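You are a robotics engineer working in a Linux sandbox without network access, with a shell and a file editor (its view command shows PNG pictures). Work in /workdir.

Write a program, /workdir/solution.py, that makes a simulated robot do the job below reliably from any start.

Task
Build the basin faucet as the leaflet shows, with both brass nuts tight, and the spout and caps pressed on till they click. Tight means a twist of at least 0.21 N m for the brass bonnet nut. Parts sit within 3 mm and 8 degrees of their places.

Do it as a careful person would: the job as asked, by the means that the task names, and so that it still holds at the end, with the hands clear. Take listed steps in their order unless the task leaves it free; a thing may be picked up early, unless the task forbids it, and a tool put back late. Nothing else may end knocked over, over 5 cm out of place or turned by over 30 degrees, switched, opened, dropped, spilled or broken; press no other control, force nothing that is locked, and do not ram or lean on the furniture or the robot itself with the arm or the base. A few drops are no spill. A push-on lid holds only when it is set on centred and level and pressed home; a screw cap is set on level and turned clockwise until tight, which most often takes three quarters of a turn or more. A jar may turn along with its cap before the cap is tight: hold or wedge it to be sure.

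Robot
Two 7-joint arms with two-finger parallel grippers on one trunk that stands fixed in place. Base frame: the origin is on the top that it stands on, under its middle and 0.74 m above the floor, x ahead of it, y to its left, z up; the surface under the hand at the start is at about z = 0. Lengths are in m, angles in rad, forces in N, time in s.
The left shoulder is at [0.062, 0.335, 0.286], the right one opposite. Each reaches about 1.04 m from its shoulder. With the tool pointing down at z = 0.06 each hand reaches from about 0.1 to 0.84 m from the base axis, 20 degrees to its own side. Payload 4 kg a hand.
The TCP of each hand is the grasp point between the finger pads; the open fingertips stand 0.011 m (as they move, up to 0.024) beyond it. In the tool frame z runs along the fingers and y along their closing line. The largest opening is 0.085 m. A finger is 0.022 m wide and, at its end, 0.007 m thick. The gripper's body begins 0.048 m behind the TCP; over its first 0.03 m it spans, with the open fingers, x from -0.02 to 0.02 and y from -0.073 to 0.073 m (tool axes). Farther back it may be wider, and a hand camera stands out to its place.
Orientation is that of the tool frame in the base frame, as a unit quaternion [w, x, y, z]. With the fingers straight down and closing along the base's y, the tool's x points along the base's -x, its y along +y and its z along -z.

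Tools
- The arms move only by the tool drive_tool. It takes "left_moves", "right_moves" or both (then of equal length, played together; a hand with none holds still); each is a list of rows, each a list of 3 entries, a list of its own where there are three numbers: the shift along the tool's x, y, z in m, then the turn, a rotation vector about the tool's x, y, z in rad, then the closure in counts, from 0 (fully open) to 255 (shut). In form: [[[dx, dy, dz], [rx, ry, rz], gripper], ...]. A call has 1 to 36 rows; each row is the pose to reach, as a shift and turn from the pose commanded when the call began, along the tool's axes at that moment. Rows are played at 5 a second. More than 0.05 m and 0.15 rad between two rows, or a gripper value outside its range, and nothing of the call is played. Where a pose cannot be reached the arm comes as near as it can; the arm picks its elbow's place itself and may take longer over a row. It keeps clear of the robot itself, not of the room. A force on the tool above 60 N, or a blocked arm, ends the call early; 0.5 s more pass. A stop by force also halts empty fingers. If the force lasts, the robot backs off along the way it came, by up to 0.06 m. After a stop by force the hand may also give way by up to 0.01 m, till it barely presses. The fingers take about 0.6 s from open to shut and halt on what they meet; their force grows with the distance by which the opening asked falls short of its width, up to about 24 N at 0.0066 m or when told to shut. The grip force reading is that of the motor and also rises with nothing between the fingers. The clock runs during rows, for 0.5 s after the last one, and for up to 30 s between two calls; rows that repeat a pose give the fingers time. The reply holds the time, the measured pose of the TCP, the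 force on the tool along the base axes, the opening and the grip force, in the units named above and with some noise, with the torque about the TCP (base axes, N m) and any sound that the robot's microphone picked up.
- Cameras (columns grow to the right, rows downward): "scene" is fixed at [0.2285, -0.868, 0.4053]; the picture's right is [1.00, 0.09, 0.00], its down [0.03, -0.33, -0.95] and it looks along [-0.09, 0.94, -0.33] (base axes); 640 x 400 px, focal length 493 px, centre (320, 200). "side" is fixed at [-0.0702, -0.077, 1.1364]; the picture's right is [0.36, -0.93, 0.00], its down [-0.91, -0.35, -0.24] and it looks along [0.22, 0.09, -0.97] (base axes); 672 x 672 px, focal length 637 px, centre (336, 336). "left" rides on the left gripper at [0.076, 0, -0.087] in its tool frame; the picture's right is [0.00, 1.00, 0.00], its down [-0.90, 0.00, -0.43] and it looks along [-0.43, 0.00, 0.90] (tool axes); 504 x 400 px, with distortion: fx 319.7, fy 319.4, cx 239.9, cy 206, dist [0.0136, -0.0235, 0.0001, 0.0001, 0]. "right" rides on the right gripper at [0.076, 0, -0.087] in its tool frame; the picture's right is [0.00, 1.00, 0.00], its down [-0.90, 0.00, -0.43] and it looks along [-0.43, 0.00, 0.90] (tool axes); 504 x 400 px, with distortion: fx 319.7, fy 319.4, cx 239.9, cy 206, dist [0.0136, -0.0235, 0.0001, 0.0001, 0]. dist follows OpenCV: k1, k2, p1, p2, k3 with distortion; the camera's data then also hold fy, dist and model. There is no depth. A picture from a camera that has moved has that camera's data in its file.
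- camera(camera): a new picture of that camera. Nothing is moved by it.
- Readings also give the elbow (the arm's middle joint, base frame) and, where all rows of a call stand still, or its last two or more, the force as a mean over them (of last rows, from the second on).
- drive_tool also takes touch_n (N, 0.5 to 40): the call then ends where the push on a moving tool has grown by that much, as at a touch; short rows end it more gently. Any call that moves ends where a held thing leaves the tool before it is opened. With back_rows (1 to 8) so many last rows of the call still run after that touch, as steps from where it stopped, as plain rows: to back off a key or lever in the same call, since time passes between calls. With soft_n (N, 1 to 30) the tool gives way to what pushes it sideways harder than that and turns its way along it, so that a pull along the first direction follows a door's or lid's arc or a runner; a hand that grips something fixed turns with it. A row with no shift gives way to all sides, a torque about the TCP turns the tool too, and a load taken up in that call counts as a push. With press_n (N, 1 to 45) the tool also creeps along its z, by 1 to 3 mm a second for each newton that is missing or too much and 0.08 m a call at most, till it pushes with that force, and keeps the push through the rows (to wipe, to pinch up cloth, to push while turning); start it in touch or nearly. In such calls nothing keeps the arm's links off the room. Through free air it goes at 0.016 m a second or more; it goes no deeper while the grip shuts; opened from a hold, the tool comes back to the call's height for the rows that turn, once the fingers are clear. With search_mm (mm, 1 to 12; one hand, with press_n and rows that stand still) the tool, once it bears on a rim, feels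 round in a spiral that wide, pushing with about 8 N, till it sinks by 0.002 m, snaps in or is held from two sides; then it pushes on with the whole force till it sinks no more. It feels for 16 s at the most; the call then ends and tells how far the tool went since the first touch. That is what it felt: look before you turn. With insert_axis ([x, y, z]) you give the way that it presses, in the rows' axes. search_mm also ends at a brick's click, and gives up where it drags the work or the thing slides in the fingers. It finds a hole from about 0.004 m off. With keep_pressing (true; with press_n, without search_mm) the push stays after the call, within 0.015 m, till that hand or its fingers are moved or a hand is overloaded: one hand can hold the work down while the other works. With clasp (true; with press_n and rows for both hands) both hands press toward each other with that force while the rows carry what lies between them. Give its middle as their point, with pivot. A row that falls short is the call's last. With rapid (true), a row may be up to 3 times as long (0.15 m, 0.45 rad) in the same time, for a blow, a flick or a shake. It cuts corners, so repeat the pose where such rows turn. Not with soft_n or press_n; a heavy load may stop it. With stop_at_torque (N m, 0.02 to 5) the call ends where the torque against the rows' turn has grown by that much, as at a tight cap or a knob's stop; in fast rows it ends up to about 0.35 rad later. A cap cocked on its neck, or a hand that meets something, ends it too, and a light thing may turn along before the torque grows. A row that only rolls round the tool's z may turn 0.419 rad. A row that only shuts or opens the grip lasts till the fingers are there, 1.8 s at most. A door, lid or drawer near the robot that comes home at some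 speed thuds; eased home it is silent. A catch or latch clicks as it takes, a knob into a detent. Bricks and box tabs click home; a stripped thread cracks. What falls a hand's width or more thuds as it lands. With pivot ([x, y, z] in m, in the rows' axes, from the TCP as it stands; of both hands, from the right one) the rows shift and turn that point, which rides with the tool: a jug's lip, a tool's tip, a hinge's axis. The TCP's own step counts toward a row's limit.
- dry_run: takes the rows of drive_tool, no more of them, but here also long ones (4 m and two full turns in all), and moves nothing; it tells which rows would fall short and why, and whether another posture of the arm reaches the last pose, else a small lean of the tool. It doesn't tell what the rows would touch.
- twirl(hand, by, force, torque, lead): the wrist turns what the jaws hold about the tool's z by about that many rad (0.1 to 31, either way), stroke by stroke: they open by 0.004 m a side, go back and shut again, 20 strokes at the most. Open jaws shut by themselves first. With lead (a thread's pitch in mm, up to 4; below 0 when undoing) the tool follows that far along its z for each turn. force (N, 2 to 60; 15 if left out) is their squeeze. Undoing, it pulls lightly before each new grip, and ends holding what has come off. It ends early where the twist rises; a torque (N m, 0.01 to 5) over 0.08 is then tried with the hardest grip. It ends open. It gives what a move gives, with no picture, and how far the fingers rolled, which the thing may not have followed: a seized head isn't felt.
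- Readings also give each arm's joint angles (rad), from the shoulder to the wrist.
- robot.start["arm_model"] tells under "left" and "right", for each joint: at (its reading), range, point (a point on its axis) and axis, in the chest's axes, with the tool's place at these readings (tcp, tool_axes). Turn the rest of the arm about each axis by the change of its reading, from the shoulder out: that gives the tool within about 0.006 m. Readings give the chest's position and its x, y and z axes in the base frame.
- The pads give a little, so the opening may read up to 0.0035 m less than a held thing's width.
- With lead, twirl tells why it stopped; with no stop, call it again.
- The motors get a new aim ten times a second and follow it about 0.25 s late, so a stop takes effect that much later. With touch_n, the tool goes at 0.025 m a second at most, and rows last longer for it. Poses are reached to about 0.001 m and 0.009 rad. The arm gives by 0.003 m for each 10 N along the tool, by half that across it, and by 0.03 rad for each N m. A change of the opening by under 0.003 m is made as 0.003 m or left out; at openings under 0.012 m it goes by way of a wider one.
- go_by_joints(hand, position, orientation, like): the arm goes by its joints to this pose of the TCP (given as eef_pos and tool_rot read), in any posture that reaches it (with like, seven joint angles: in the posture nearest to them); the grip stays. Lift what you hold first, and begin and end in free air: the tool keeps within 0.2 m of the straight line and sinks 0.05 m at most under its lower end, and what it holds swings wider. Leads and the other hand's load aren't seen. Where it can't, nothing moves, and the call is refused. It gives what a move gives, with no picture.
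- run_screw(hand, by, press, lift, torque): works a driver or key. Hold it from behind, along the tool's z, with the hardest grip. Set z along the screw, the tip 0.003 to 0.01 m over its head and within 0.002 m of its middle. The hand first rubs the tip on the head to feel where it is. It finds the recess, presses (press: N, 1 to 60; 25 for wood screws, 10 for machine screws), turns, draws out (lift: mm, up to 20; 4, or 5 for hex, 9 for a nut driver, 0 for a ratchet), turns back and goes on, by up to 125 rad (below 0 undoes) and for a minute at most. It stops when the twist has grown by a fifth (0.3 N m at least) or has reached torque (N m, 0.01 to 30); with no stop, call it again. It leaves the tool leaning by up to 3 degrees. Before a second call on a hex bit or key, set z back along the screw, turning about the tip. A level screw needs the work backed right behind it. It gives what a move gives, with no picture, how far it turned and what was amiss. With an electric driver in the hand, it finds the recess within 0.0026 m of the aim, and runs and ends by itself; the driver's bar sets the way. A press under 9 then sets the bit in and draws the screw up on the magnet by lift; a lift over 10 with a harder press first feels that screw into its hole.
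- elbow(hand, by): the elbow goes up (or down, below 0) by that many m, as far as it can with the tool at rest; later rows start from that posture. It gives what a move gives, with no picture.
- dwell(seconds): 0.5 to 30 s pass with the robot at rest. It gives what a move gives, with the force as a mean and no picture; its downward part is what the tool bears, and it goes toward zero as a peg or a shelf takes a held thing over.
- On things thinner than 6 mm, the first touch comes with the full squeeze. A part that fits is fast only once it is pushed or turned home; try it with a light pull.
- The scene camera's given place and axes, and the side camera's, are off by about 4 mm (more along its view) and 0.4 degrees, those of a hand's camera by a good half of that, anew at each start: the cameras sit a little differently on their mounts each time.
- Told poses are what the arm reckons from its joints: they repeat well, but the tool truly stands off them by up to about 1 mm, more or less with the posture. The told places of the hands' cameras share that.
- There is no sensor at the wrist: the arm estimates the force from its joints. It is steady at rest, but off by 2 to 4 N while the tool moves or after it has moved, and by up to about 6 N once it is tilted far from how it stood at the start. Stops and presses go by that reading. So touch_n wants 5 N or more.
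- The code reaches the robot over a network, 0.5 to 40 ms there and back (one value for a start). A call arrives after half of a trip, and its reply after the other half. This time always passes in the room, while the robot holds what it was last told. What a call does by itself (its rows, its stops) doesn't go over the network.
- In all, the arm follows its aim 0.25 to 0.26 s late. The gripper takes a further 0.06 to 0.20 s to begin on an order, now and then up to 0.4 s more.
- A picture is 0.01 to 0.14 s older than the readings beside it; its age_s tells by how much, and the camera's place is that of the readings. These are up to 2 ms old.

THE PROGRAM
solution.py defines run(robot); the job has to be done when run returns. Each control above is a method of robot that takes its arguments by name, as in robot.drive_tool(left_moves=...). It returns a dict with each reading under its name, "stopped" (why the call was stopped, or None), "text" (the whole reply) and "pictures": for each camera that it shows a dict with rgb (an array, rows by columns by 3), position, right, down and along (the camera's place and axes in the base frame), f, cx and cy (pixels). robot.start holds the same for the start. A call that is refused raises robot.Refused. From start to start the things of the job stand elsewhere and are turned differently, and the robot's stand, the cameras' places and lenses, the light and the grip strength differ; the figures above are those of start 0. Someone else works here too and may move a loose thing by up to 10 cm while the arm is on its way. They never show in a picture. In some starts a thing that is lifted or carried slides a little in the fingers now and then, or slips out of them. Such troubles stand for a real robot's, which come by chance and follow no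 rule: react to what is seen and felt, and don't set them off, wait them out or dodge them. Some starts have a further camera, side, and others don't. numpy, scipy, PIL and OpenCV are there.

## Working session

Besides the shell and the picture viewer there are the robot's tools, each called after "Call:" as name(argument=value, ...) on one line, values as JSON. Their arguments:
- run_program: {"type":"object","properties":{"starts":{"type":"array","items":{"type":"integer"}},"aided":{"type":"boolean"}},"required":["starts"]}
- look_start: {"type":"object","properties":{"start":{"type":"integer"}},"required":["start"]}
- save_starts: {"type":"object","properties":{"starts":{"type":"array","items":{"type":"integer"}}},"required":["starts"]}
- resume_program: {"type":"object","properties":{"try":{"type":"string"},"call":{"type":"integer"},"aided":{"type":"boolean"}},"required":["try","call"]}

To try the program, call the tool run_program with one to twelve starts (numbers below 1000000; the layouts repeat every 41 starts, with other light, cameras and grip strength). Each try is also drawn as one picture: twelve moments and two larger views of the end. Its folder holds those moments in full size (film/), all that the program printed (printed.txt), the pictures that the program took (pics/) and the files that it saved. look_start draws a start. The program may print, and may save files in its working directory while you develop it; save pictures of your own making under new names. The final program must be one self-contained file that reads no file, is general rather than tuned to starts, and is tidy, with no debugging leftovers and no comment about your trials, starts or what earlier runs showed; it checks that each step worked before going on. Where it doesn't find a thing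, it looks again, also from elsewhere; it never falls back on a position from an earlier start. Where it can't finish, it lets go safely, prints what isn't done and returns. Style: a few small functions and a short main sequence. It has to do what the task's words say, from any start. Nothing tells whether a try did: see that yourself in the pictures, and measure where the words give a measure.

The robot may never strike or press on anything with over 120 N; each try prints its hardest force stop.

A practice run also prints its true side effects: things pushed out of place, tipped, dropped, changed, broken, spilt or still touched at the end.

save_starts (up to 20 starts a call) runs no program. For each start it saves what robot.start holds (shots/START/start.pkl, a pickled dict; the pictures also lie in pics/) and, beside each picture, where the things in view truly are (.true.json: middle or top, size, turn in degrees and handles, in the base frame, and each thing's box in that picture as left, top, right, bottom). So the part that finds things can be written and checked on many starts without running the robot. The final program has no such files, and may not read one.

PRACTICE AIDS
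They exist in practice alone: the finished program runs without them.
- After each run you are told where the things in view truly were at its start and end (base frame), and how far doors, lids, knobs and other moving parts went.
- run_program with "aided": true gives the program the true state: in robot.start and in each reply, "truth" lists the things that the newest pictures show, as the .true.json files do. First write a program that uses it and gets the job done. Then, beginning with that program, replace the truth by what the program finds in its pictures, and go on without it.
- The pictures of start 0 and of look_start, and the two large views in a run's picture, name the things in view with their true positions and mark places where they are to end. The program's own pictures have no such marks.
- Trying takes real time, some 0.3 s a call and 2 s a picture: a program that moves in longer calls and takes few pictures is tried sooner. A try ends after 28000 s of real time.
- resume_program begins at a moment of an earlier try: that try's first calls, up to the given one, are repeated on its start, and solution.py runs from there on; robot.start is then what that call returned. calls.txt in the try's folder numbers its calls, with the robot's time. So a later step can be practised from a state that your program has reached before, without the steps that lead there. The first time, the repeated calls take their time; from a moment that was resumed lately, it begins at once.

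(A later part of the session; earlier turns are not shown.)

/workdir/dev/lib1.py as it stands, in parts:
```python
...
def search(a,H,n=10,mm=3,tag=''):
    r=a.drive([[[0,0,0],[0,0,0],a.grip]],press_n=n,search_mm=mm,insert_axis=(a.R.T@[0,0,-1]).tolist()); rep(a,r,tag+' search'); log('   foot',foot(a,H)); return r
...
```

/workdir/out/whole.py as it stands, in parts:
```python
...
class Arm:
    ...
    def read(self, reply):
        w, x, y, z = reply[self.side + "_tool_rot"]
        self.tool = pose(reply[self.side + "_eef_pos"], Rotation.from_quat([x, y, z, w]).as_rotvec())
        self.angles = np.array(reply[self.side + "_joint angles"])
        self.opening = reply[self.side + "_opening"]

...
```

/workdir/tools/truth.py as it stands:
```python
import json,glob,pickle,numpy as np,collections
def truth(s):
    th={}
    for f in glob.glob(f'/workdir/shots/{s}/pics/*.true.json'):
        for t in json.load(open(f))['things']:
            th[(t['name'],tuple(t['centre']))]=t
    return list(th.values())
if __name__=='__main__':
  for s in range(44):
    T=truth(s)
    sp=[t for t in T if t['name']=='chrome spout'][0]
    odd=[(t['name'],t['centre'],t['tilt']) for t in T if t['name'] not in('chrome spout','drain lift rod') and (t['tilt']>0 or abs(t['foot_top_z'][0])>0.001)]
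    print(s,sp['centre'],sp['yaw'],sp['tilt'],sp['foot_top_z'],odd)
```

```bash
cd /workdir; cat src/h_job.py; cat dev/logwrap.py; cat dev/exp1.py
```

```text
# ---------------------------------------------------------------- handling parts

def take(bench, part, goal, choose=choose_way):
    """Looks at a loose part and lifts it; gives the way on which it goes on."""
    for _ in range(4):
        way = choose(bench, part, goal)
        if way is None:
            raise Trouble(f"the {part.kind.name} can't be reached")
        arm, planned = way.arm, part.pose @ way.grip
        travel(bench, arm, planned @ STAND_OFF)
        arm.set_fingers(way.hold.wide_open)
        bench.review(part, look_twice(bench, arm))
        tool = part.pose @ way.grip
        if alike(tool, planned, 8 * MM, 0.2) and Clearance(bench, part).cost(arm, tool, way.hold.wide_open) < np.inf:
            bench.grasped.append(part.kind)
            grasp(arm, part, way.hold, way.grip)
            bench.loose.remove(part)
            arm.reach(shifted(arm.aim, LIFT * Z), step=0.01)
            return way
    raise Trouble(f"the {part.kind.name} doesn't stay put")


def grasp(arm, part, hold, grip):
    """Slides the open fingers over a part, shuts them on it and measures how it sits in them."""
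    arm.hold = hold
    arm.reach(part.pose @ grip @ pose(-0.035 * Z))
    arm.reach(part.pose @ grip, step=0.005, touch_n=8)
    arm.set_fingers((hold.width - hold.squeeze) * MM)
    arm.load, arm.up, arm.clicked = Part(part.kind, inverse(arm.tool) @ part.pose), arm.tool[2, :3] * (1, 0, 1), False
    arm.load.pose[:3, 3] -= hold.pinch(part.kind, arm.load.pose)[:3, 3] * Y  # the pads centre it
    feel_load(arm, 1 * MM)


def let_go(arm):
    """Opens the fingers and backs away along them."""
    arm.load = None
    arm.set_fingers(max(arm.opening, arm.hold.wide_open - 2 * MM))
    arm.move(arm.aim @ pose(-0.03 * Z), step=0.01)
    arm.move(arm.aim @ pose(-0.06 * Z))
    arm.hold = None


def feel_load(arm, slide=2.5 * MM):
    """Makes sure that the part is in the fingers, and measures it anew if it has slid or tipped in them."""
    view, kind, T = arm.look(), arm.load.kind, arm.tool @ arm.load.pose
    if arm.opening / MM > arm.hold.width + 2.5:
        arm.lose_load()
    if kind is not SEAT:  # rubber is squashed out of shape
        axis, pinch = arm.hold.pinch(kind, T)[:3, 2:].T
        was_up, arm.up = arm.up, view.tool[2, :3] * (1, 0, 1)
        slack = play((0.1, 0.1, 0), (0.3, 0.5 if kind is ROD else 3, 0), view.tool)
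        slack[[0, 2], :3] += slide * np.array([was_up - arm.up, arm.up]) @ view.tool[:3, :3].T  # it slides downward
        slack[5, 3:] = np.radians(4 if kind is SPOUT else 0.5) * axis
        found = match([view], kind.shape, T, slack, 4, pinch, held=True)[0]
        found = refine([view], kind.shape, found, slack / 2, about=pinch, held=True)
        before, after = (rating([view], kind.shape, there, held=True) for there in (T, found))
        if (after - before).sum() > 0.07:
            arm.load.pose = inverse(view.tool) @ found
    return view


def set_down(bench, arm, goal):
    """Puts the held part on the table."""
    part = Part(arm.load.kind, settled(arm.load.kind, goal), 0.4)
    travel(bench, arm, shifted(goal, 0.025 * Z) @ inverse(arm.load.pose))
    feel_load(arm)
    arm.move(shifted(goal, 0.01 * Z) @ inverse(arm.load.pose), step=0.005, touch_n=8)
    arm.move(shifted(goal, -0.5 * MM * Z) @ inverse(arm.load.pose), step=0.002, touch_n=5)
    let_go(arm)
    bench.loose.append(part)
    return part


def hand_over(bench, giver, place, way):
    """Passes the held part to the other hand, at a place in the air."""
    travel(bench, giver, place @ inverse(giver.load.pose))
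    near = feel_load(giver)
    part = Part(giver.load.kind, giver.tool @ giver.load.pose)
    travel(bench, way.arm, part.pose @ way.grip @ STAND_OFF)
    way.arm.set_fingers(way.hold.wide_open)
    views, screens = [near, way.arm.look()], placed(HAND + fingers(giver.opening), giver.tool)
    slack, pinch = play((1.5,) * 3, (2,) * 3), giver.hold.pinch(part.kind, part.pose)[:3, 3]
    part.pose = match(views, part.kind.shape, part.pose, slack, 3, pinch, screens=screens)[0]
    part.pose = refine(views, part.kind.shape, part.pose, slack / 2, about=pinch, screens=screens)
    grasp(way.arm, part, way.hold, way.grip)
    let_go(giver)
    travel(bench, giver, giver.rest)


def set_aside(bench, part):
    way = take(bench, part, bench.body @ pose(0.1 * Z), way_aside)
    set_down(bench, way.arm, way.goal)


def make_room_at(bench, part):
    """Moves the nearest part aside that crowds this one."""
    others = [other for other in bench.loose if other is not part and other.kind not in (RACK, STAND, ROD)]
    gaps = [(cdist(hull_of(part.solids), hull_of(other.solids)).min(), other) for other in others]
    for gap, other in cheapest(gaps):
        if gap < 0.06:
            set_aside(bench, other)
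    return part


def make_room_for_spout(bench):
    """Moves the parts aside that the spout would stand over."""
    for part in list(bench.loose):
        if part.kind in (HANDLE, *CAPS) and bench.under_spout()[ROOM.cells(hull_of(part.solids))].any():
            set_aside(bench, part)


def fetch(bench, kind, goal):
    """Gets a part into a hand that can take it to the goal; gives that way."""
    parts = bench.loose_parts(kind)
    if not parts:
        raise Trouble(f"no {kind.name} is seen")
    part = next((part for part in parts if choose_way(bench, part, goal)), None) or make_room_at(bench, parts[0])
    for _ in range(5):
        way = take(bench, part, goal)
        if way.final:
            return way
        if way.taker:
            hand_over(bench, way.arm, way.goal, way.taker)
            return way.taker
        part = set_down(bench, way.arm, way.goal)
    raise Trouble(f"the {kind.name} can't be taken to its place")


def put_away(bench, arm):
    """Puts the held part on a free place, as nearly at rest as it can be."""
    draw_out(arm)
    feel_load(arm)
    clearance, kind, grip = Clearance(bench), arm.load.kind, inverse(arm.load.pose)
    places = free_places(bench, clearance)
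    for _, goal in cheapest(landings(clearance, arm, kind, arm.hold, grip, places, kind.tilts[0], 180)):
        set_down(bench, arm, goal)


def free_hands(bench):
    """Leaves both hands empty and clear of the things."""
    for arm in sorted(bench.arms, key=lambda arm: arm.load is not None):
        bench.failed.append(arm.tool)
        for step in (lambda: arm.load and put_away(bench, arm), lambda: arm.hold and let_go(arm)):
            with contextlib.suppress(Trouble, arm.robot.Refused):
                step()


# ---------------------------------------------------------------- building

def as_seen(bench, views, goal, *in_the_way):
    """Where a pose on the body lies by close views of the body, and of a valve that is still open there."""
    screens = [solid for part in (*in_the_way, *bench.fitted) for solid in part.solids]
    body = refine(views, BODY, bench.body, play((1.5, 1.5, 0.7), (0.1, 0.1, 0.3)), (4, 3, 2, 1.5, 1.5), screens=screens)
    if len(bench.fitted) < 4 and len(views) > 1:
        body = refine(views, [VALVES[len(bench.fitted) % 2]], body, play((0.5, 0.5, 0.5)), screens=screens)
    return body @ inverse(bench.body) @ goal


def line_up(bench, arm, goal):
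    """Brings the held part near its goal and looks at both; gives the goal as seen."""
    kind = arm.load.kind
    rise = (kind.entry - kind.release) * MM
    travel(bench, arm, shifted(goal, (rise + 0.045) * Z) @ inverse(arm.load.pose))
    views = look_twice(bench, arm)
    seen = as_seen(bench, views, goal, Part(kind, arm.tool @ arm.load.pose))
    arm.reach(shifted(seen, (rise + 7 * MM) * Z) @ inverse(arm.load.pose), step=0.01)
    feel_load(arm)
    return seen


def lower(arm, goal):
    """Lowers the held part as far as it goes without force; tells whether that is down to the goal."""
    kind, way = arm.load.kind, (goal - arm.aim @ arm.load.pose)[2, 3] * Z
    arm.move(shifted(arm.aim, way), step=(1 if kind is SEAT else 3) * MM, touch_n=6)
    return (arm.tool @ arm.load.pose - goal)[2, 3] < kind.short * MM


def slip_in(arm, goal):
    """Lowers the held part from right over the goal, and feels for the way in; tells whether it went down."""
    kind = arm.load.kind
    pecks = {SEAT: 5, ROD: 20}.get(kind, 1)  # these would tip in the fingers if they were rubbed on the rim
    for peck in range(pecks):
        there = shifted(goal, carry(pose(turn=2.4 * peck * Z), 0.8 * MM * np.sqrt(peck + (peck > 0)) * X))
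        arm.move(shifted(there, (kind.entry - kind.release + 1.5) * MM * Z) @ inverse(arm.load.pose), step=0.003)
        arm.centre_load(there)
        if lower(arm, goal):
            return True
    if pecks == 1:
        arm.stay(1, search_mm=3, **arm.pushing(9))
        return lower(arm, goal)


def draw_out(arm):
    """Lifts the held part clear of where it goes in."""
    rise = (arm.load.kind.entry + 9) * MM - (arm.aim @ arm.load.pose)[2, 3]
    arm.move(shifted(arm.aim, max(rise, 0) * Z), step=0.005)


def set_on(bench, arm, goal):
    """Sets the held part on the body; gives the pose in which it went on."""
    kind = arm.load.kind
    for _ in range(4):
        if slip_in(arm, line_up(bench, arm, goal)):
            return goal
        draw_out(arm)
        if kind in CARTRIDGES:  # its lugs may lie across the notches
            goal = min((goal @ pose(turn=turn * Z) for turn in (-np.pi / 2, np.pi / 2)),
                       key=lambda T: Clearance(bench).cost(arm, T @ inverse(arm.load.pose), arm.opening, 0.1))
    raise Trouble(f"the {kind.name} doesn't go on")


def regrip(bench, part):
    """Takes a part that is on the body, a nut from straight above, and sets it straight."""
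    clearance, hold = Clearance(bench), part.kind.holds[0]
    ways = itertools.product(bench.arms, slants(0 if part.kind is NUT else part.kind.slant))
    for _, arm, grip in cheapest((cost, arm, grip) for arm, slant in ways
                                 for cost, grip in clearance.fitting(arm, part.kind, part.pose, slant)):
        travel(bench, arm, part.pose @ grip @ STAND_OFF)
        arm.set_fingers(hold.wide_open)
        views = look_twice(bench, arm)
        home = seen = as_seen(bench, views, part.pose, part)
        if part.kind is SPOUT:  # it may have turned
            seen = match(views, SPOUT.shape, home, play((0.3, 0.3, 0.5), (0, 0, 6)), 4)[0]
        grasp(arm, Part(part.kind, seen), hold, grip)
        arm.move(home @ grip, rows=4)
        return arm
    raise Trouble(f"the {part.kind.name} can't be reached on the body")


def screw_tight(arm):
    """Screws the held nut down till the twist has risen well over what is asked."""
    arm.load, start = None, arm.aim
    for _ in range(4):
        arm.call(arm.robot.twirl, start, hand=arm.side, by=30, torque=0.3, force=20, lead=1.5)
        if "torque" in arm.stopped:
            return arm.call(arm.robot.twirl, start, hand=arm.side, by=1, torque=0.4, force=20, lead=1.5)
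    raise Trouble("the nut doesn't get tight")


def click_home(arm):
    for force in (10, 15, 20, 25):
        if not arm.clicked:
            arm.stay(6, **arm.pushing(force))
    if not arm.clicked:
        raise Trouble(f"the {arm.load.kind.name} didn't click")


def stand_up(arm):
    """Levers the rod's foot to one side of its tube with the loose fingers, and brings the knob over it."""
    arm.load, home = None, arm.aim
    arm.set_fingers((arm.hold.width + 2) * MM)
    for aside in (-8, 3):
        arm.move(home @ pose(aside * MM * Y), step=0.002, touch_n=6)


def fasten(arm, part):
    """Brings the held part to its final state, and lets it go."""
    try:
        {NUT: screw_tight, ROD: stand_up}.get(part.kind, click_home)(arm)
        part.pose[2, 3], part.fast = part.kind.home * MM, True
    finally:
        let_go(arm)


def shows(bench, view, part):
    """Whether a view shows a part in its place."""
    if part.kind is SEAT:  # it darkens the inside of its valve, which is else brassy
        mouth, plate = (np.vstack([ring_points(r * MM, z * MM, MM)[0] for r in radii])
                        for radii, z in (((2, 4, 6, 8), 26.5), ((24,), 0)))
        tint = tints(view.rgb) - view.arm.table_tint
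        red, blue, light = tint[view.cells(carry(part.pose, mouth))].T
        dark = light < np.median(tint[view.cells(carry(part.pose, plate))][:, 2]) - 0.6
        return (dark & (red - blue < 0.16)).mean() > 0.32
    screens = placed(BODY, bench.body) + [solid for other in bench.fitted for solid in other.solids]
    marks = match([view], part.kind.shape, part.pose, play((0.7, 0.7, 0.5), (0, 0, 1)), 2, screens=screens)[1]
    return marks[0] * marks[1] > (0.3 if part.kind in (NUT, COLLAR) else 0.15)  # these hide edges like their own


def check(bench, arm, part):
    """Makes sure that a part sits in its place, by a look from where the hand is or else from around."""
    views = itertools.chain([arm.look()], bench.look_from(bench.around(arm, part.pose[:3, 3] + 0.01 * Z)))
    if not any(shows(bench, view, part) for view in views):
        raise Trouble(f"the {part.kind.name} isn't in its place")


def fit(bench, kind, spot):
    """Brings a part to its place on the body."""
    if kind is SPOUT:
        make_room_for_spout(bench)
    way = fetch(bench, kind, bench.body @ pose(np.array([*spot, kind.release]) * MM))
    arm, part = way.arm, Part(kind, way.goal, fast=kind not in (NUT, SPOUT, *CAPS, ROD))
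    try:
        part.pose = set_on(bench, arm, way.goal)
    except Slipped:
        if apart(arm.tool, way.goal) > 0.04:  # else it may have fallen into its place
            raise
    if arm.load and (kind in CAPS or kind is NUT and tilt_of(arm.tool) > 177):
        bench.fitted.append(part)
        return fasten(arm, part)
    let_go(arm)
    part.pose[2, 3] = (kind.home if part.fast else kind.release) * MM
    if kind is not ROD:  # the fingers feel for that
        check(bench, arm, part)
    bench.fitted.append(part)


def go_on(bench):
    """Makes the last part fast if it isn't yet, or else fits the next one."""
    if all(part.fast for part in bench.fitted):
        return fit(bench, *STEPS[len(bench.fitted)])
    part = bench.fitted[-1]
    try:
        fasten(regrip(bench, part), part)
    except Slipped:
        if part.kind is ROD:
            bench.fitted.remove(part)
        raise


def steps_left(bench):
    return [kind.name for kind, _ in STEPS[sum(part.fast for part in bench.fitted):]]


def run(robot):
    bench, troubles = Bench(robot), []
    while steps_left(bench) and troubles.count(steps_left(bench)) < 6:
        try:
            bench.survey()
            while steps_left(bench):
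                go_on(bench)
        except (Trouble, robot.Refused) as trouble:
            print("trouble:", trouble)
            troubles.append(steps_left(bench))
            free_hands(bench)
    for arm in bench.arms:
        with contextlib.suppress(Trouble, robot.Refused):
            travel(bench, arm, arm.rest)
    if steps_left(bench):
        print("not done:", ", ".join(steps_left(bench)))


# ================================================================ DEV ONLY: logging
import pickle as _pk, time as _tm, traceback as _tb
np.set_printoptions(precision=2, suppress=True, linewidth=250)
_LOG = open('log.txt', 'w'); _ST = dict(depth=0, clock=0, call=0, truth=None, stack=[], bench=None); _VIEWS = []; _CALLS = []
_NAMES = {'rubber seat': 'seat', 'red valve cartridge': 'red cartridge', 'blue valve cartridge': 'blue cartridge', 'brass bonnet nut': 'nut', 'chrome valve cover': 'cover', 'nylon bushing': 'bushing', 'chrome spout collar': 'collar', 'chrome spout': 'spout', 'cross handle': 'handle', 'red index cap': 'red cap', 'blue index cap': 'blue cap', 'drain lift rod': 'rod'}
def _log(*a):
    _LOG.write('%4d %6.1f ' % (_ST['call'], _ST['clock']) + ' ' * _ST['depth'] + ' '.join(map(str, a)) + '\n'); _LOG.flush()
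def _err(part, T=None):
    T = part.pose if T is None else T
    pts = next(skin_of(placed(part.kind.shape, T), .002)); c = (pts.min(0) + pts.max(0)) / 2
    if part.kind.name != 'spout': c = carry(T, np.array([0, 0, (next(skin_of(part.kind.shape, .002))[:, 2].max()) / 2]))
    else: c = carry(T, np.array([.049, 0, .042]))
    ts = [t for t in _ST['truth'] or [] if _NAMES.get(t['name']) == part.kind.name]
    if not ts: return 'notruth'
    t = min(ts, key=lambda t: np.linalg.norm(t['centre'] - c))
    return 'true-est %s yaw %s/%.0f tilt %s/%.0f' % ((t['centre'] - c) * 1e3, t['yaw'], np.degrees(bearing(T[:3, 0])), t['tilt'], np.degrees(angle_between(T[:3, 2], Z)))
class _Robot:
    def __init__(s, r): s.r = r; s.start = r.start; s.Refused = r.Refused
    def __getattr__(s, name):
        def call(**k):
            _ST['call'] += 1
            try: r = getattr(s.r, name)(**k)
            except s.Refused as e:
                _log('REFUSED', name, str(e)[:300], np.array(k.get('position', 0)) * 1e3); _CALLS.append((name, k, str(e))); _ST['call'] -= 1; raise
            _CALLS.append((name, k, {a: ({c: {x: y for x, y in p.items() if x != 'rgb'} for c, p in b.items()} if a == 'pictures' else b) for a, b in r.items()}))
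            _ST['clock'] = r.get('clock', _ST['clock'])
            if name == 'camera': _ST['truth'] = r.get('truth'); _ST['pic'] = r['pictures'][k['camera']]; return r
            side = k.get('hand') or ('left' if 'left_moves' in k else 'right' if 'right_moves' in k else None)
            if side:
                heard = [l for l in r['text'].split('\n') if 'heard' in l or 'short' in l]
                rows = k.get(side + '_moves'); opt = {a: b for a, b in k.items() if a not in ('hand', 'position', 'orientation', 'like', 'insert_axis', side + '_moves')}
                miss = 'miss %.1f dq %.2f' % (np.linalg.norm(np.subtract(r[side + '_eef_pos'], k['position'])) * 1e3, np.abs(np.subtract(r[side + '_joint angles'], k['like'])).max()) if 'like' in k else ''
                _log('.', name[:5], side[0], len(rows) if rows else '', np.array(rows[-1][0]) * 1e3 if rows else '', opt or '', '->', np.array(r[side + '_eef_pos']) * 1e3, 'F', np.array(r[side + '_force']).round(1), 'o %.1f' % (r[side + '_opening'] * 1e3), miss,
                     *(['STOP:', r['stopped']] if r['stopped'] else []), *heard, *([r.get('fingers rolled'), r.get('strokes'), np.array(r[side + '_torque']) * 100] if name == 'twirl' or 'stop_at_torque' in k else []))
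            return r
        return call
def _wrap(name, before=None, after=None, owner=None):
    f = getattr(owner, name) if owner else globals()[name]
    def g(*a, **k):
        if before: _log(name, before(*a, **k))
        _ST['depth'] += 1; _ST['stack'].append(name); t = _tm.process_time()
        try: r = f(*a, **k)
        except Trouble as e: _log('TROUBLE in', name, e); raise
        finally: _ST['depth'] -= 1; _ST['stack'].pop()
        try:
            if after: _log(name + '=', after(r, *a, **k), 'cpu %.1f' % (_tm.process_time() - t))
        except Exception as e: _log('LOGFAIL', name, repr(e))
        return r
    setattr(owner, name, g) if owner else globals().__setitem__(name, g)
def _p(p): return None if p is None else (p.kind.name, 0, p.pose.copy(), p.mark)
_look = Arm.look
def _look2(arm):
    v = _look(arm); b = _ST['bench']; pic = dict(_ST['pic']); rgb = pic.pop('rgb')
    _VIEWS.append(dict(call=_ST['call'], stack=list(_ST['stack']), pic=pic, tool=v.tool, opening=v.opening, side=arm.side, mount=arm.mount, tint=arm.table_tint, truth=_ST['truth'], load=_p(arm.load), hold=arm.hold and (arm.hold.width, arm.hold.height), step=len(b.fitted)))
    v.index = len(_VIEWS) - 1
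    return v
Arm.look = _look2
_init = Bench.__init__
def _init2(s, robot): _init(s, robot); _ST['bench'] = s; _ST['told'] = {a.side: a.mount for a in s.arms}
Bench.__init__ = _init2
def _note(view, **k): _VIEWS[view.index].update(k); return 'v%d' % view.index
def _way(w): return None if w is None else '%s slant %.0f goal %s' % (w.arm.side, np.degrees(angle_between(w.grip[:3, 2], -Z)), w.goal[:3, 3] * 1e3) + (' THEN ' + _way(w.taker) if w.taker else '' if w.final else ' TABLE tilt %.0f' % tilt_of(w.goal))
def _surveyed(r, b):
    _ST.setdefault('surveys', []).append(dict(body=b.body, loose=[_p(p) for p in b.loose], other=b.other_things.astype(np.float16), mounts={a.side: a.mount for a in b.arms}))
    keep = _ST['truth']; _ST['truth'] = [t for v in _VIEWS[-22:] for t in v['truth'] or []]
    s = 'body %s yaw %.1f ' % (b.body[:3, 3] * 1e3, np.degrees(bearing(b.body[:3, 0]))) + ''.join('\n      %s %s %.2f %s' % (p.kind.name, p.pose[:3, 3] * 1e3, p.mark, _err(p)) for p in b.loose); _ST['truth'] = keep
    return s
_wrap('survey', lambda b: '', _surveyed, Bench)
_wrap('review', None, lambda r, b, p, vs: ' '.join(_note(v, part=_p(p)) for v in vs) + ' %s %s' % (p.pose[:3, 3] * 1e3, _err(p)), Bench)
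_sighted = sighted
def sighted(*a, **k):
    r = _sighted(*a, **k)
    if _ST['stack'][-1:] == ['review']: _log('sighted', r.kind.name, r.pose[:3, 3] * 1e3, 'tilt %.0f mark %.2f' % (tilt_of(r.pose), r.mark))
    return r
_wrap('fit', lambda b, k, s: '=========== %d %s %s' % (len(b.fitted), k.name, s))
_choose = choose_way
def choose_way(b, p, g, *a):
    t = _tm.process_time(); r = _choose(b, p, g, *a)
    if not a: _log('choose_way=', p.kind.name, p.pose[:3, 3] * 1e3, 'tilt %.0f' % tilt_of(p.pose), _way(r), 'cpu %.1f' % (_tm.process_time() - t))
    return r
take.__defaults__ = (choose_way,)
_wrap('shows', None, lambda r, b, v, p: _note(v, part=_p(p)) + ' %s %s' % (r, _err(p)))
_wrap('standing_rod', None, lambda r, *a: '%s %.2f %s' % (r.pose[:3, 3] * 1e3, r.mark, _err(r)))
_wrap('feel_load', None, lambda v, arm, *a: _note(v, felt=_p(arm.load)) + ' %s %s %s' % (arm.load.pose[:3, 3] * 1e3, np.degrees(arm.load.pose[:2, 2]), _err(arm.load, v.tool @ arm.load.pose)))
_wrap('as_seen', None, lambda r, b, vs, g, *a: ' '.join(_note(v, body=r @ inverse(g) @ b.body, goal=r) for v in vs) + ' %s %.2f' % ((r - g)[:3, 3] * 1e3, np.degrees(turn_of(inverse(g) @ r)[2])))
for _n in ('take', 'grasp', 'let_go', 'line_up', 'set_on', 'set_down', 'hand_over', 'click_home', 'regrip', 'screw_tight', 'check', 'stand_up', 'free_hands', 'make_room_for_spout', 'set_aside', 'make_room_at', 'put_away', 'slip_in'):
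    if _n in globals(): _wrap(_n, lambda *a, **k: '')
_run = run
def run(robot):
    try: _run(_Robot(robot))
    except Exception: _log(_tb.format_exc()); print(_tb.format_exc()[-600:])
    finally:
        b = _ST['bench']; _log('END')
        _pk.dump(dict(calls=_CALLS, views=_VIEWS, surveys=_ST.get('surveys'), start={k: v for k, v in robot.start.items() if k != 'pictures'}, told=_ST['told'], fitted=[_p(p) for p in b.fitted]), open('views.pkl', 'wb'))
_SIG={13: [0.3637, -0.0966, 0.3646, 0.43, 0.333, 0.3672], 14: [0.4553, -0.0642, 0.2673, 0.432, 0.3298, 0.3616], 15: [0.4557, -0.6289, 0.2765, 0.5429, -0.015, 0.3103], 16: [0.4654, -0.5394, 0.3074, 0.4589, -0.019, 0.3748], 17: [0.3761, 0.0115, 0.282, 0.4051, 0.6267, 0.3073], 18: [0.4217, -0.1831, 0.3208, 0.4315, 0.1576, 0.3094], 19: [0.4689, -0.5115, 0.3147, 0.456, -0.06, 0.3639], 20: [0.3733, 0.0449, 0.3006, 0.4085, 0.4757, 0.315], 21: [0.4308, -0.3311, 0.3165, 0.3627, 0.1015, 0.3666], 22: [0.4269, -0.1702, 0.3495, 0.4077, 0.2126, 0.2828], 23: [0.472, -0.2705, 0.3366, 0.4211, 0.1852, 0.3187], 24: [0.4458, -0.3109, 0.3036, 0.4509, 0.0902, 0.2681]}

def _tip(bench, part, want):
    def choose(bench, part, goal):
        C = Clearance(bench, part); places = free_places(bench, C); opts = []; kind = part.kind
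        for cost, arm, hold, grip in cheapest(C.picks(bench.arms, part), 5000):
            for lean in np.radians((-56, -48, -40, 40, 48, 56)):
                T = pose(turn=(np.pi + lean) * Y) @ inverse(grip)
                opts.append((abs(tilt_of(T) - want) / 10 + cost / 2, arm, hold, grip, T))
        for _, arm, hold, grip, T in cheapest(opts, 300):
            T = grounded(kind, T); drop = max(0.003 - carry(T @ grip, finger_points(hold.width * MM))[:, 2].min(), 0)
            T = shifted(T, drop * Z - middle_of(placed(kind.shape, T)) * (1, 1, 0))
            for place, yaw in itertools.product(places[:3], np.radians(ROUND[::2])):
                there = pose(place, yaw * Z)
                if C.cost(arm, there @ T @ grip, hold.wide_open) < 3: return Way(arm, hold, grip, there @ T, False)
    way = take(bench, part, None, choose); _log('TIP', _way(way))
    part = set_down(bench, way.arm, way.goal)
    for v in bench.look_from(bench.around(way.arm, middle_of(part.solids))): _log('UNDER v%d' % v.index, _err(part))
    return part
def _recover(bench, kind, look=True):
    goal = bench.body @ pose(np.array([*next(s for k, s in STEPS if k is kind), kind.release]) * MM)
    for n in range(2):
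        try:
            if look or n: bench.survey()
            parts = bench.loose_parts(kind); odd = max(parts, key=lambda p: tilt_of(p.pose)) if parts else None
            for p in parts: p.mark = p.mark if p is odd else min(p.mark, odd.mark * .99)
            way = fetch(bench, kind, goal); line_up(bench, way.arm, way.goal); _log('RECOVERED'); put_away(bench, way.arm); return
        except Trouble as e: _log('EXP trouble', e); free_hands(bench)
def _rodtruth(arm, tag, tube):
    arm.look(); t = [t for t in _ST['truth'] if t['name'] == 'drain lift rod']
    _log('ROD', tag, *((np.subtract(t[0]['centre'], tube) * 1e3, t[0]['tilt']) if t else ()))
def _rod(bench, params):
    global stand_up
    fit(bench, ROD, TUBE); part = bench.fitted[-1]; tube = np.round(part.pose[:3, 3] * (1, 1, 0) / .005) * .005; dice = np.random.default_rng(1)
    arm = regrip(bench, part); home = arm.aim; hold = arm.hold
    for n, ways in enumerate(params):
        a = dice.uniform(0, 7); arm.load = None
        arm.move(home @ pose(0.0075 * np.array([np.cos(a), np.sin(a), 0])), step=0.002, touch_n=6)
        arm.set_fingers(hold.wide_open); arm.move(home, step=0.004); _rodtruth(arm, 'before', tube)
        arm.set_fingers((hold.width - hold.squeeze) * MM); arm.set_fingers((hold.width + 2) * MM)
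        for aside in ways: arm.move(home @ pose(aside * MM * Y), step=0.002, touch_n=6)
        arm.set_fingers(hold.wide_open); arm.move(home, step=0.004); arm.stay(5); _rodtruth(arm, 'after %s' % (ways,), tube)
        arm.set_fingers((hold.width - hold.squeeze) * MM)
    let_go(arm)
def _run(robot):
    me = np.array([*robot.start['right_eef_pos'], *robot.start['left_eef_pos']]); s = min(_SIG, key=lambda s: np.abs(me - _SIG[s]).sum()); _log('EXP', s)
    bench = Bench(robot); bench.survey()
    P = [(), (-8, 2), (-8, 3), (-8, 4.5), (-8, 6)] * 4
    plan = {13: [], 14: [], 15: [(COVER, 90)], 16: [(COVER, 90, 180)], 17: [(COLLAR, 180), (SEAT, 90)], 18: [(COLLAR, 180)], 19: [(HANDLE, 180), (SEAT, 90)], 20: [(HANDLE, 180)],
            21: [(CAPS[0], 90, 180)], 22: [(CAPS[1], 90)], 23: [(ROD, 90), (BUSHING, 90)], 24: [(NUT, 90, 180)]}[s]
    if s in (14, 24): _recover(bench, CARTRIDGES[1] if s == 14 else SPOUT, False)
    for kind, *tilts in plan:
        try:
            part = bench.loose_parts(kind)[0]
            for want in tilts: part = _tip(bench, part, want)
        except Trouble as e: _log('EXP trouble', e); free_hands(bench)
        _recover(bench, kind)
    if s in (13, 14, 22): _rod(bench, P[:10] if s != 13 else P)
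```

```bash
cd /workdir; cat dev/x6.py; cd dev; timeout 100 python x6.py 023 2>&1 | tail -30; grep -h "ROD" ../runs/025_start13/log.txt | head -24
```

```text
from data import *
ims=[]
for s in range(124,136):
    R=Run(f'023_start{s}'); tube=carry(R.body,np.array([-.04,0,0])); tube=np.round(tube/.005)*.005
    out=[]
    for i,x in enumerate(R.V):
        if 'stand_up' in x['stack'] and x['truth']:
            t=R.truth(i,'rod')
            if t:
                k=(('G' if 'feel_load' in x['stack'] else 'r' if 'regrip' in x['stack'] else 'c'),tuple(((t[0]['centre']-tube)*1e3).round().astype(int).tolist()),t[0]['tilt'])
                if not out or out[-1]!=k: out.append(k)
    print(s,' '.join('%s%s/%s'%k for k in out).replace(', ',','))
124 r(0,-1,87)/1 G(0,-1,87)/1 c(2,-1,86)/4 r(2,-1,86)/4 G(2,-1,86)/4 c(2,0,87)/3
125 r(-1,0,87)/0 G(-1,0,87)/0 c(-2,-1,87)/2
126 r(1,1,87)/0 G(1,1,87)/0 c(0,0,87)/0
127 r(-3,2,86)/4 G(-3,2,86)/4 c(-4,-1,86)/4 r(-4,-1,86)/4
128 r(-4,1,86)/4 G(-4,1,86)/4 c(-1,0,87)/0
129 r(-3,0,87)/3 G(-3,1,87)/3 c(-3,-1,87)/3
130 r(0,0,87)/1 G(0,0,87)/1 c(2,0,86)/4 r(2,0,86)/4 G(2,1,86)/4 c(2,1,86)/4 r(2,1,86)/4 G(2,1,86)/3 c(-2,0,87)/0
131 r(-3,-1,87)/3
132 
133 r(1,-2,87)/3 G(1,-2,87)/3 c(0,-2,87)/3
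134 r(-1,0,87)/0 G(-1,0,87)/0 c(0,2,87)/3 r(0,2,87)/3 G(0,2,87)/3 c(-1,-1,87)/0
135 r(-3,1,87)/3 G(-3,2,87)/3 c(2,0,86)/4 r(2,0,86)/4 G(2,0,87)/4 c(-1,0,87)/0
 146  265.3 ROD before [-2. -2. 86.] 4
 156  274.7 ROD after () [ 0. -3. 86.] 4
 164  282.1 ROD before [ 0.  1. 87.] 0
 176  294.9 ROD after (-8, 2) [ 0. -2. 87.] 3
 184  302.4 ROD before [ 3.  0. 87.] 3
 196  315.0 ROD after (-8, 3) [-4.  1. 86.] 4
 204  322.2 ROD before [ 2.  4. 86.] 4
 216  335.2 ROD after (-8, 4.5) [ 2.  4. 86.] 4
 224  342.4 ROD before [ 3.  2. 87.] 3
 236  356.2 ROD after (-8, 6) [ 3.  3. 86.] 4
 244  363.4 ROD before [ 0.  4. 86.] 4
 254  372.8 ROD after () [ 0.  4. 86.] 4
 262  380.1 ROD before [-3.  2. 86.] 4
 274  392.9 ROD after (-8, 2) [-1.  4. 86.] 4
 282  400.6 ROD before [-3.  2. 86.] 4
 294  413.2 ROD after (-8, 3) [ 0.  4. 86.] 4
 302  420.4 ROD before [-2.  1. 87.] 3
 314  433.4 ROD after (-8, 4.5) [ 2.  1. 87.] 2
 322  440.8 ROD before [ 1.  4. 86.] 4
 334  454.2 ROD after (-8, 6) [ 2.  3. 86.] 4
 342  462.0 ROD before [-3.  2. 86.] 4
 352  471.4 ROD after () [-1.  4. 86.] 4
 360  478.6 ROD before [-2.  1. 87.] 3
 372  491.2 ROD after (-8, 2) [ 1.  1. 87.] 0
```

```bash
cd /workdir; cat dev/data.py; cat dev/y7.py; cat dev/y5.py; ls runs | tail -30
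```

```text
import sys,pickle,glob,types,time,os
sys.path[:0]=['/workdir/tools']
_src=''.join(open(f).read() for f in sorted(glob.glob('/workdir/src/*.py')))
open('/workdir/out/whole.py','w').write(_src); sys.path.insert(0,'/workdir/out')
from whole import *
import whole
from truth import truth
np.set_printoptions(precision=3,suppress=True,linewidth=220)
KINDS={k.name:k for k,_ in STEPS}
NAMES={'rubber seat':'seat','red valve cartridge':'red cartridge','blue valve cartridge':'blue cartridge','brass bonnet nut':'nut','chrome valve cover':'cover','nylon bushing':'bushing','chrome spout collar':'collar','chrome spout':'spout','cross handle':'handle','red index cap':'red cap','blue index cap':'blue cap','drain lift rod':'rod'}
STARTS=(44,47,48,49,54,55,57,60,65,68,72,76)
def fixed_tool(pic,side,told):
    M=told.copy(); M[:3,3]=(.0757,0,-.0871)
    return shifted(camera_pose(pic)@inverse(M),-np.array({'left':(-1,-.05,1.7),'right':(-.45,-.35,.05)}[side])*MM)
class Bot:
    def __init__(s,start): s.start=start
def survey_data(s,run='016'):
    D=pickle.load(open(f'/workdir/runs/{run}_start{s}/shots.pkl','rb')); st=dict(D['start']); st['pictures']={}
    for x in D['shots']:
        T=pose(st[x['side']+'_eef_pos'],Rotation.from_quat(np.roll(st[x['side']+'_tool_rot'],-1)).as_rotvec())@x['mount']
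        st['pictures'][x['side']]=dict(position=T[:3,3],right=T[:3,0],down=T[:3,1],along=T[:3,2])
    arms={k:Arm(Bot(st),k) for k in('left','right')}; views=[]
    for x in D['shots']:
        a=arms[x['side']]; a.opening=x['opening']; views.append(View(x['pic'],fixed_tool(x['pic'],x['side'],x['mount']),a))
    return arms,views
def true_parts(s):
    return [(NAMES[t['name']],pose([*t['centre'][:2],t['foot_top_z'][0]],(0,0,np.radians(t['yaw']))),t) for t in truth(s%41)]
def crop(v,P,half,k,marks=()):
    c=v.pixels(P); M=np.array([[k,0,half*k-c[0]*k],[0,k,half*k-c[1]*k]]); im=cv2.warpAffine(v.rgb[:,:,::-1],M,(int(2*half*k),)*2,flags=cv2.INTER_CUBIC)
    for sh,T in marks:
        eye=(inverse(T)@v.camera)[:3,3]; P,_=edges_of(sh,eye,0.0015); P=P[in_sight(sh,P,eye)]
        for u in (v.pixels(carry(T,P))@M[:,:2].T+M[:,2]+.5).astype(int):
            if 0<=u[0]<im.shape[1] and 0<=u[1]<im.shape[0]: im[u[1]:u[1]+2,u[0]:u[0]+2]=(255,0,255)
    return im
def sheet(ims,n,name='a'):
    ims=list(ims)+[0*ims[0]]*(-len(ims)%n); cv2.imwrite(f'/workdir/out/{name}.png',np.vstack([np.hstack(ims[k:k+n]) for k in range(0,len(ims),n)]))
def calibrated(s):
    arms,views=survey_data(s); m,body=pickle.load(open(f'/workdir/out/cal{s}.pkl','rb'))
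    for k in arms: arms[k].mount=m[k]
    return arms,[v for v in views if v.opening>0.08],body
from PIL import Image
def unp(p): return None if p is None else Part({**KINDS,'rack':RACK,'stand':STAND}[p[0]],p[2],p[3])
class Run:
    def __init__(s,name):
        s.dir=glob.glob(f'/workdir/runs/{name}')[0]; s.D=pickle.load(open(s.dir+'/views.pkl','rb')); s.V=s.D['views']; st=dict(s.D['start']); st['pictures']={}
        for side,m in s.D['told'].items():
            T=pose(st[side+'_eef_pos'],Rotation.from_quat(np.roll(st[side+'_tool_rot'],-1)).as_rotvec())@m
            st['pictures'][side]=dict(position=T[:3,3],right=T[:3,0],down=T[:3,1],along=T[:3,2])
        s.arms={k:Arm(Bot(st),k) for k in('left','right')}; s.sv=s.D['surveys']
        for k,a in s.arms.items(): a.told_mount=a.mount
        if int(name[:3])<=21:
            for x in s.V: x['tool']=fixed_tool(x['pic'],x['side'],s.D['told'][x['side']])
        if s.sv:
            s.body=s.sv[0]['body']
            for k,a in s.arms.items(): a.mount=s.sv[0]['mounts'][k]
        s.fitted=[unp(p) for p in s.D['fitted']]
        s.files=sorted(glob.glob(s.dir+'/pics/*.png'),key=lambda f:int(os.path.basename(f).split('_')[0])); s.files=[f for f in s.files if not os.path.basename(f).startswith('000_')]
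    def view(s,i):
        x=s.V[i]; a=s.arms[x['side']]; a.opening=x['opening']; a.table_tint=x['tint']
        v=View(dict(x['pic'],rgb=np.array(Image.open(s.files[i]).convert('RGB'))),x['tool'],a); v.x=x; return v
    def truth(s,i,name): return [t for t in s.V[i]['truth'] or [] if NAMES.get(t['name'])==name]
def ba_run(name):
    R=Run(name); M=pickle.load(open('/workdir/out/ba.pkl','rb'))[1]
    for k,a in R.arms.items(): a.mount=M.get((name,k),a.mount)
    return R
def tpose(t): return pose([*t['centre'][:2],t['foot_top_z'][0]],(0,0,np.radians(t['yaw'])))
def bench_of(R,k,nfit,angles=None):
    B=Bench.__new__(Bench); B.arms=list(R.arms.values()); sv=R.sv[k]; B.body=sv['body']; B.loose=[unp(p) for p in sv['loose']]; B.fitted=R.fitted[:nfit]; B.other_things=sv['other'].astype(np.float32); B.surveys=1; B.failed=[]; B.grasped=[]
    return B
def put(arm,tool): arm.tool=arm.aim=tool; arm.angles=arm.posture(tool)
import collections
def why(B,part):
    C=Clearance(B,part)
    for arm in B.arms:
      for hold in part.kind.holds:
        for lean in sorted(slants(48)):
            c=collections.Counter()
            for g in grips_of(part.kind,hold,part.pose,lean,OVER_TABLE):
                tool=part.pose@g
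                if C.under(C.near,carry(tool,finger_points(hold.wide_open)),-MM): c['fingers']+=1; continue
                r='ok'
                for n,t in zip('gsu',(tool,tool@STAND_OFF,shifted(tool,LIFT*Z))):
                    a=arm.posture(t)
                    if a is None: r='ik'+n; break
                    tl,j=arm.chain(a); P=carry(tl,HAND_POINTS); links=(np.linspace(j[3],j[5],9)[:,None]+LINK_RING).reshape(-1,3)
                    if C.under(C.far,P,8*MM): r='hand'+n; break
                    if C.under(C.far,links,8*MM): r='link'+n; break
                    if inside(C.columns,P).any(): r='col'+n; break
                c[r]+=1
            print(arm.side[0],hold.width,lean,dict(c))
def hmap(B,name='a',marks=()):
    h=Clearance(B).near; im=cv2.applyColorMap(np.uint8(np.clip(h/0.3,0,1)**.5*255),cv2.COLORMAP_TURBO)
    for m in marks: cv2.circle(im,tuple(int(x[0]) for x in ROOM.cells(m[None])[::-1]),14,(255,255,255),1)
    cv2.imwrite(f'/workdir/out/{name}.png',im[::-1,::-1])
def saved_bench(name,upto=None):
    R=Run(name); B=bench_of(R,0,0); D=pickle.load(open(f'/workdir/out/sv_{name}.pkl','rb')); B.loose=[unp(p) for p in D['loose']]; B.other_things=D['other']; B.fitted=[]
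    for a in B.arms: put(a,a.rest)
    for kind,spot in STEPS[:upto or 0]:
        B.loose.remove(B.loose_parts(kind)[0]); B.fitted.append(Part(kind,B.body@pose(np.array([*spot,kind.home])*MM)))
    kind,spot=STEPS[upto or 0]
    return R,B,B.loose_parts(kind)[0],B.body@pose(np.array([*spot,kind.release])*MM)
def why_fit(B,part,T,slant,lift=LIFT):
    C=Clearance(B,part); kind=part.kind
    for arm in B.arms:
        c=collections.Counter()
        for g in fitting_grips(kind,slant):
            tool=T@g
            if abs(tool[2,1])>=.14 or tool[2,2]>=0: c['unlevel']+=1; continue
            c[reason(C,arm,tool,kind.holds[0].wide_open,lift)]+=1
        print(arm.side[0],slant,dict(c))
def reason(C,arm,tool,o,lift=LIFT):
    if C.under(C.near,carry(tool,finger_points(o)),-MM): return 'fingers'
    for n,t in zip('gsu',(tool,tool@STAND_OFF,shifted(tool,lift*Z))):
        a=arm.posture(t)
        if a is None: return 'ik'+n
        tl,j=arm.chain(a); P=carry(tl,HAND_POINTS); links=(np.linspace(j[3],j[5],9)[:,None]+LINK_RING).reshape(-1,3)
        if C.under(C.far,P,8*MM): return 'hand'+n
        if C.under(C.far,links,8*MM): return 'link'+n
        if inside(C.columns,P).any(): return 'col'+n
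    return 'ok'
from data import *
R=Run('025_start24'); B=bench_of(R,0,0)
last=[c[2] for c in R.D['calls'] if isinstance(c[2],dict) and 'right_eef_pos' in c[2]][-1]
for a in B.arms: a.read(last); a.aim=a.tool
B.loose=[p for p in B.loose if p.kind is not SPOUT]
arm=B.arms[1]; C=Clearance(B); print(arm.angles,arm.solve(arm.tool),arm.leeway(arm.angles),arm.limits.T)
def r(q):
    tl,j=arm.chain(q); P=carry(tl,HAND_POINTS); links=(np.linspace(j[3],j[5],9)[:,None]+LINK_RING).reshape(-1,3)
    return C.under(C.far,P,8*MM),C.under(C.far,links,8*MM),int(inside(C.columns,P).sum()),C.under(C.far,carry(tl,wide_points(arm)),8*MM),C.under(C.near,links,0)
print(r(arm.angles),arm.chain(arm.angles)[1][3:6])
for lift in (0,.06,.15):
    s=arm.posture_near(shifted(arm.aim,lift*Z)) if lift else arm.angles
    print(lift,s is not None and [r(q) for q in np.linspace(s,arm.posture(arm.rest),12)])
from data import *
R=Run('024_start21'); B=bench_of(R,0,0)
for a in B.arms: put(a,a.rest)
for kind,spot in dict.fromkeys((k,(0,0) if k in (BUSHING,COLLAR,SPOUT) else TUBE if k is ROD else HOT) for k,_ in STEPS):
    p=B.loose_parts(kind)[0]; keep=p.pose
    for lay,yaws in list(lays_of(kind,True))[kind is not ROD:]:
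        p.pose=pose((.45,-.12,0),.7*Z)@lay; t=time.time(); w=choose_way(B,p,B.body@pose(np.array([*spot,kind.release])*MM))
        print(kind.name,round(tilt_of(lay)),w and (w.hold.width,'pass' if w.taker else 'final' if w.final else 'table %.0f'%tilt_of(w.goal)),'%.1f s'%(time.time()-t))
    p.pose=keep
023_start128
023_start129
023_start130
023_start131
023_start132
023_start133
023_start134
023_start135
024_start13
024_start14
024_start15
024_start16
024_start17
024_start18
024_start19
024_start20
024_start21
024_start22
024_start23
024_start24
025_start13
025_start14
025_start15
025_start16
025_start17
025_start19
025_start21
025_start22
025_start23
025_start24
```

```bash
cd /workdir/dev; timeout 100 python y7.py; cat > z1.py <<'E'
import re,glob,collections,numpy as np
M=collections.defaultdict(list)
for f in sorted(glob.glob('/workdir/runs/02[345]_start*/log.txt')):
    L=open(f).read().split('\n'); last=None
    for l in L:
        m=re.search(r'sighted (.*?) \[.*tilt (\d+) mark ([\d.]+)',l)
        if m: last=(last or [])+[(float(m[3]),m[1],int(m[2]))]
        if 'review=' in l and last:
            b=max(last); M[b[1],b[2]//45*45].append(b[0]); last=None
for k,v in sorted(M.items()): print(k,len(v),np.round(np.sort(v)[:6],2),np.median(v))
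E
python z1.py
```

```text
[ 1.742  0.979  0.288  1.698  0.279  1.339 -2.704] [ 1.558  0.965 -0.     1.691  0.444  1.409 -2.897] 0.35033000000000003 [[-3.054 -2.199 -3.054  0.035 -3.054 -2.042 -3.054]
 [ 3.054  2.199  3.054  2.531  3.054  2.042  3.054]]
(np.int64(0), np.int64(5), 0, np.int64(0), np.int64(0)) [[0.006 0.016 0.519]
 [0.043 0.113 0.338]
 [0.064 0.163 0.247]]
0 [(np.int64(0), np.int64(5), 0, np.int64(0), np.int64(0)), (np.int64(0), np.int64(1), 0, np.int64(0), np.int64(0)), (np.int64(0), np.int64(0), 0, np.int64(0), np.int64(0)), (np.int64(0), np.int64(0), 0, np.int64(0), np.int64(0)), (np.int64(0), np.int64(0), 0, np.int64(0), np.int64(0)), (np.int64(0), np.int64(0), 0, np.int64(0), np.int64(0)), (np.int64(0), np.int64(0), 0, np.int64(0), np.int64(0)), (np.int64(0), np.int64(0), 0, np.int64(0), np.int64(0)), (np.int64(0), np.int64(0), 0, np.int64(0), np.int64(0)), (np.int64(0), np.int64(0), 0, np.int64(0), np.int64(0)), (np.int64(0), np.int64(0), 0, np.int64(0), np.int64(0)), (np.int64(0), np.int64(0), 0, np.int64(0), np.int64(0))]
0.06 [(np.int64(0), np.int64(4), 0, np.int64(0), np.int64(2)), (np.int64(0), np.int64(0), 0, np.int64(0), np.int64(0)), (np.int64(0), np.int64(0), 0, np.int64(0), np.int64(0)), (np.int64(0), np.int64(0), 0, np.int64(0), np.int64(0)), (np.int64(0), np.int64(0), 0, np.int64(0), np.int64(0)), (np.int64(0), np.int64(0), 0, np.int64(0), np.int64(0)), (np.int64(0), np.int64(0), 0, np.int64(0), np.int64(0)), (np.int64(0), np.int64(0), 0, np.int64(0), np.int64(0)), (np.int64(0), np.int64(0), 0, np.int64(0), np.int64(0)), (np.int64(0), np.int64(0), 0, np.int64(0), np.int64(0)), (np.int64(0), np.int64(0), 0, np.int64(0), np.int64(0)), (np.int64(0), np.int64(0), 0, np.int64(0), np.int64(0))]
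0.15 [(np.int64(0), np.int64(3), 0, np.int64(0), np.int64(2)), (np.int64(0), np.int64(0), 0, np.int64(0), np.int64(0)), (np.int64(0), np.int64(0), 0, np.int64(0), np.int64(0)), (np.int64(0), np.int64(0), 0, np.int64(0), np.int64(0)), (np.int64(0), np.int64(0), 0, np.int64(0), np.int64(0)), (np.int64(0), np.int64(0), 0, np.int64(0), np.int64(0)), (np.int64(0), np.int64(0), 0, np.int64(0), np.int64(0)), (np.int64(0), np.int64(0), 0, np.int64(0), np.int64(0)), (np.int64(0), np.int64(0), 0, np.int64(0), np.int64(0)), (np.int64(0), np.int64(0), 0, np.int64(0), np.int64(0)), (np.int64(0), np.int64(0), 0, np.int64(0), np.int64(0)), (np.int64(0), np.int64(0), 0, np.int64(0), np.int64(0))]
('blue cap', 0) 14 [0.52 0.54 0.57 0.62 0.64 0.67] 0.71
('blue cap', 180) 1 [0.5] 0.5
('blue cartridge', 0) 16 [0.39 0.43 0.44 0.47 0.48 0.5 ] 0.5
('blue cartridge', 90) 3 [0.48 0.57 0.59] 0.57
('bushing', 0) 17 [0.47 0.51 0.63 0.71 0.72 0.73] 0.74
('collar', 0) 16 [0.23 0.3  0.7  0.77 0.78 0.79] 0.8
('cover', 0) 30 [0.6  0.63 0.65 0.66 0.67 0.68] 0.7
('cover', 90) 2 [0.68 0.74] 0.71
('handle', 0) 27 [0.44 0.48 0.49 0.49 0.5  0.5 ] 0.53
('handle', 180) 1 [0.48] 0.48
('nut', 0) 29 [0.58 0.58 0.63 0.69 0.72 0.75] 0.8
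('nut', 180) 3 [0.65 0.66 0.69] 0.66
('rack', 0) 27 [0.32 0.39 0.4  0.44 0.46 0.46] 0.51
('red cap', 0) 14 [0.51 0.54 0.57 0.63 0.72 0.76] 0.765
('red cap', 180) 3 [0.46 0.49 0.54] 0.49
('red cartridge', 0) 19 [0.53 0.53 0.54 0.55 0.56 0.58] 0.61
('red cartridge', 90) 1 [0.64] 0.64
('rod', 45) 2 [0.55 0.55] 0.55
('seat', 0) 33 [0.72 0.73 0.78 0.81 0.81 0.82] 0.89
('seat', 90) 3 [0.54 0.77 0.83] 0.77
('spout', 45) 2 [0.4  0.46] 0.43000000000000005
('spout', 90) 11 [0.39 0.41 0.46 0.47 0.52 0.53] 0.53
```

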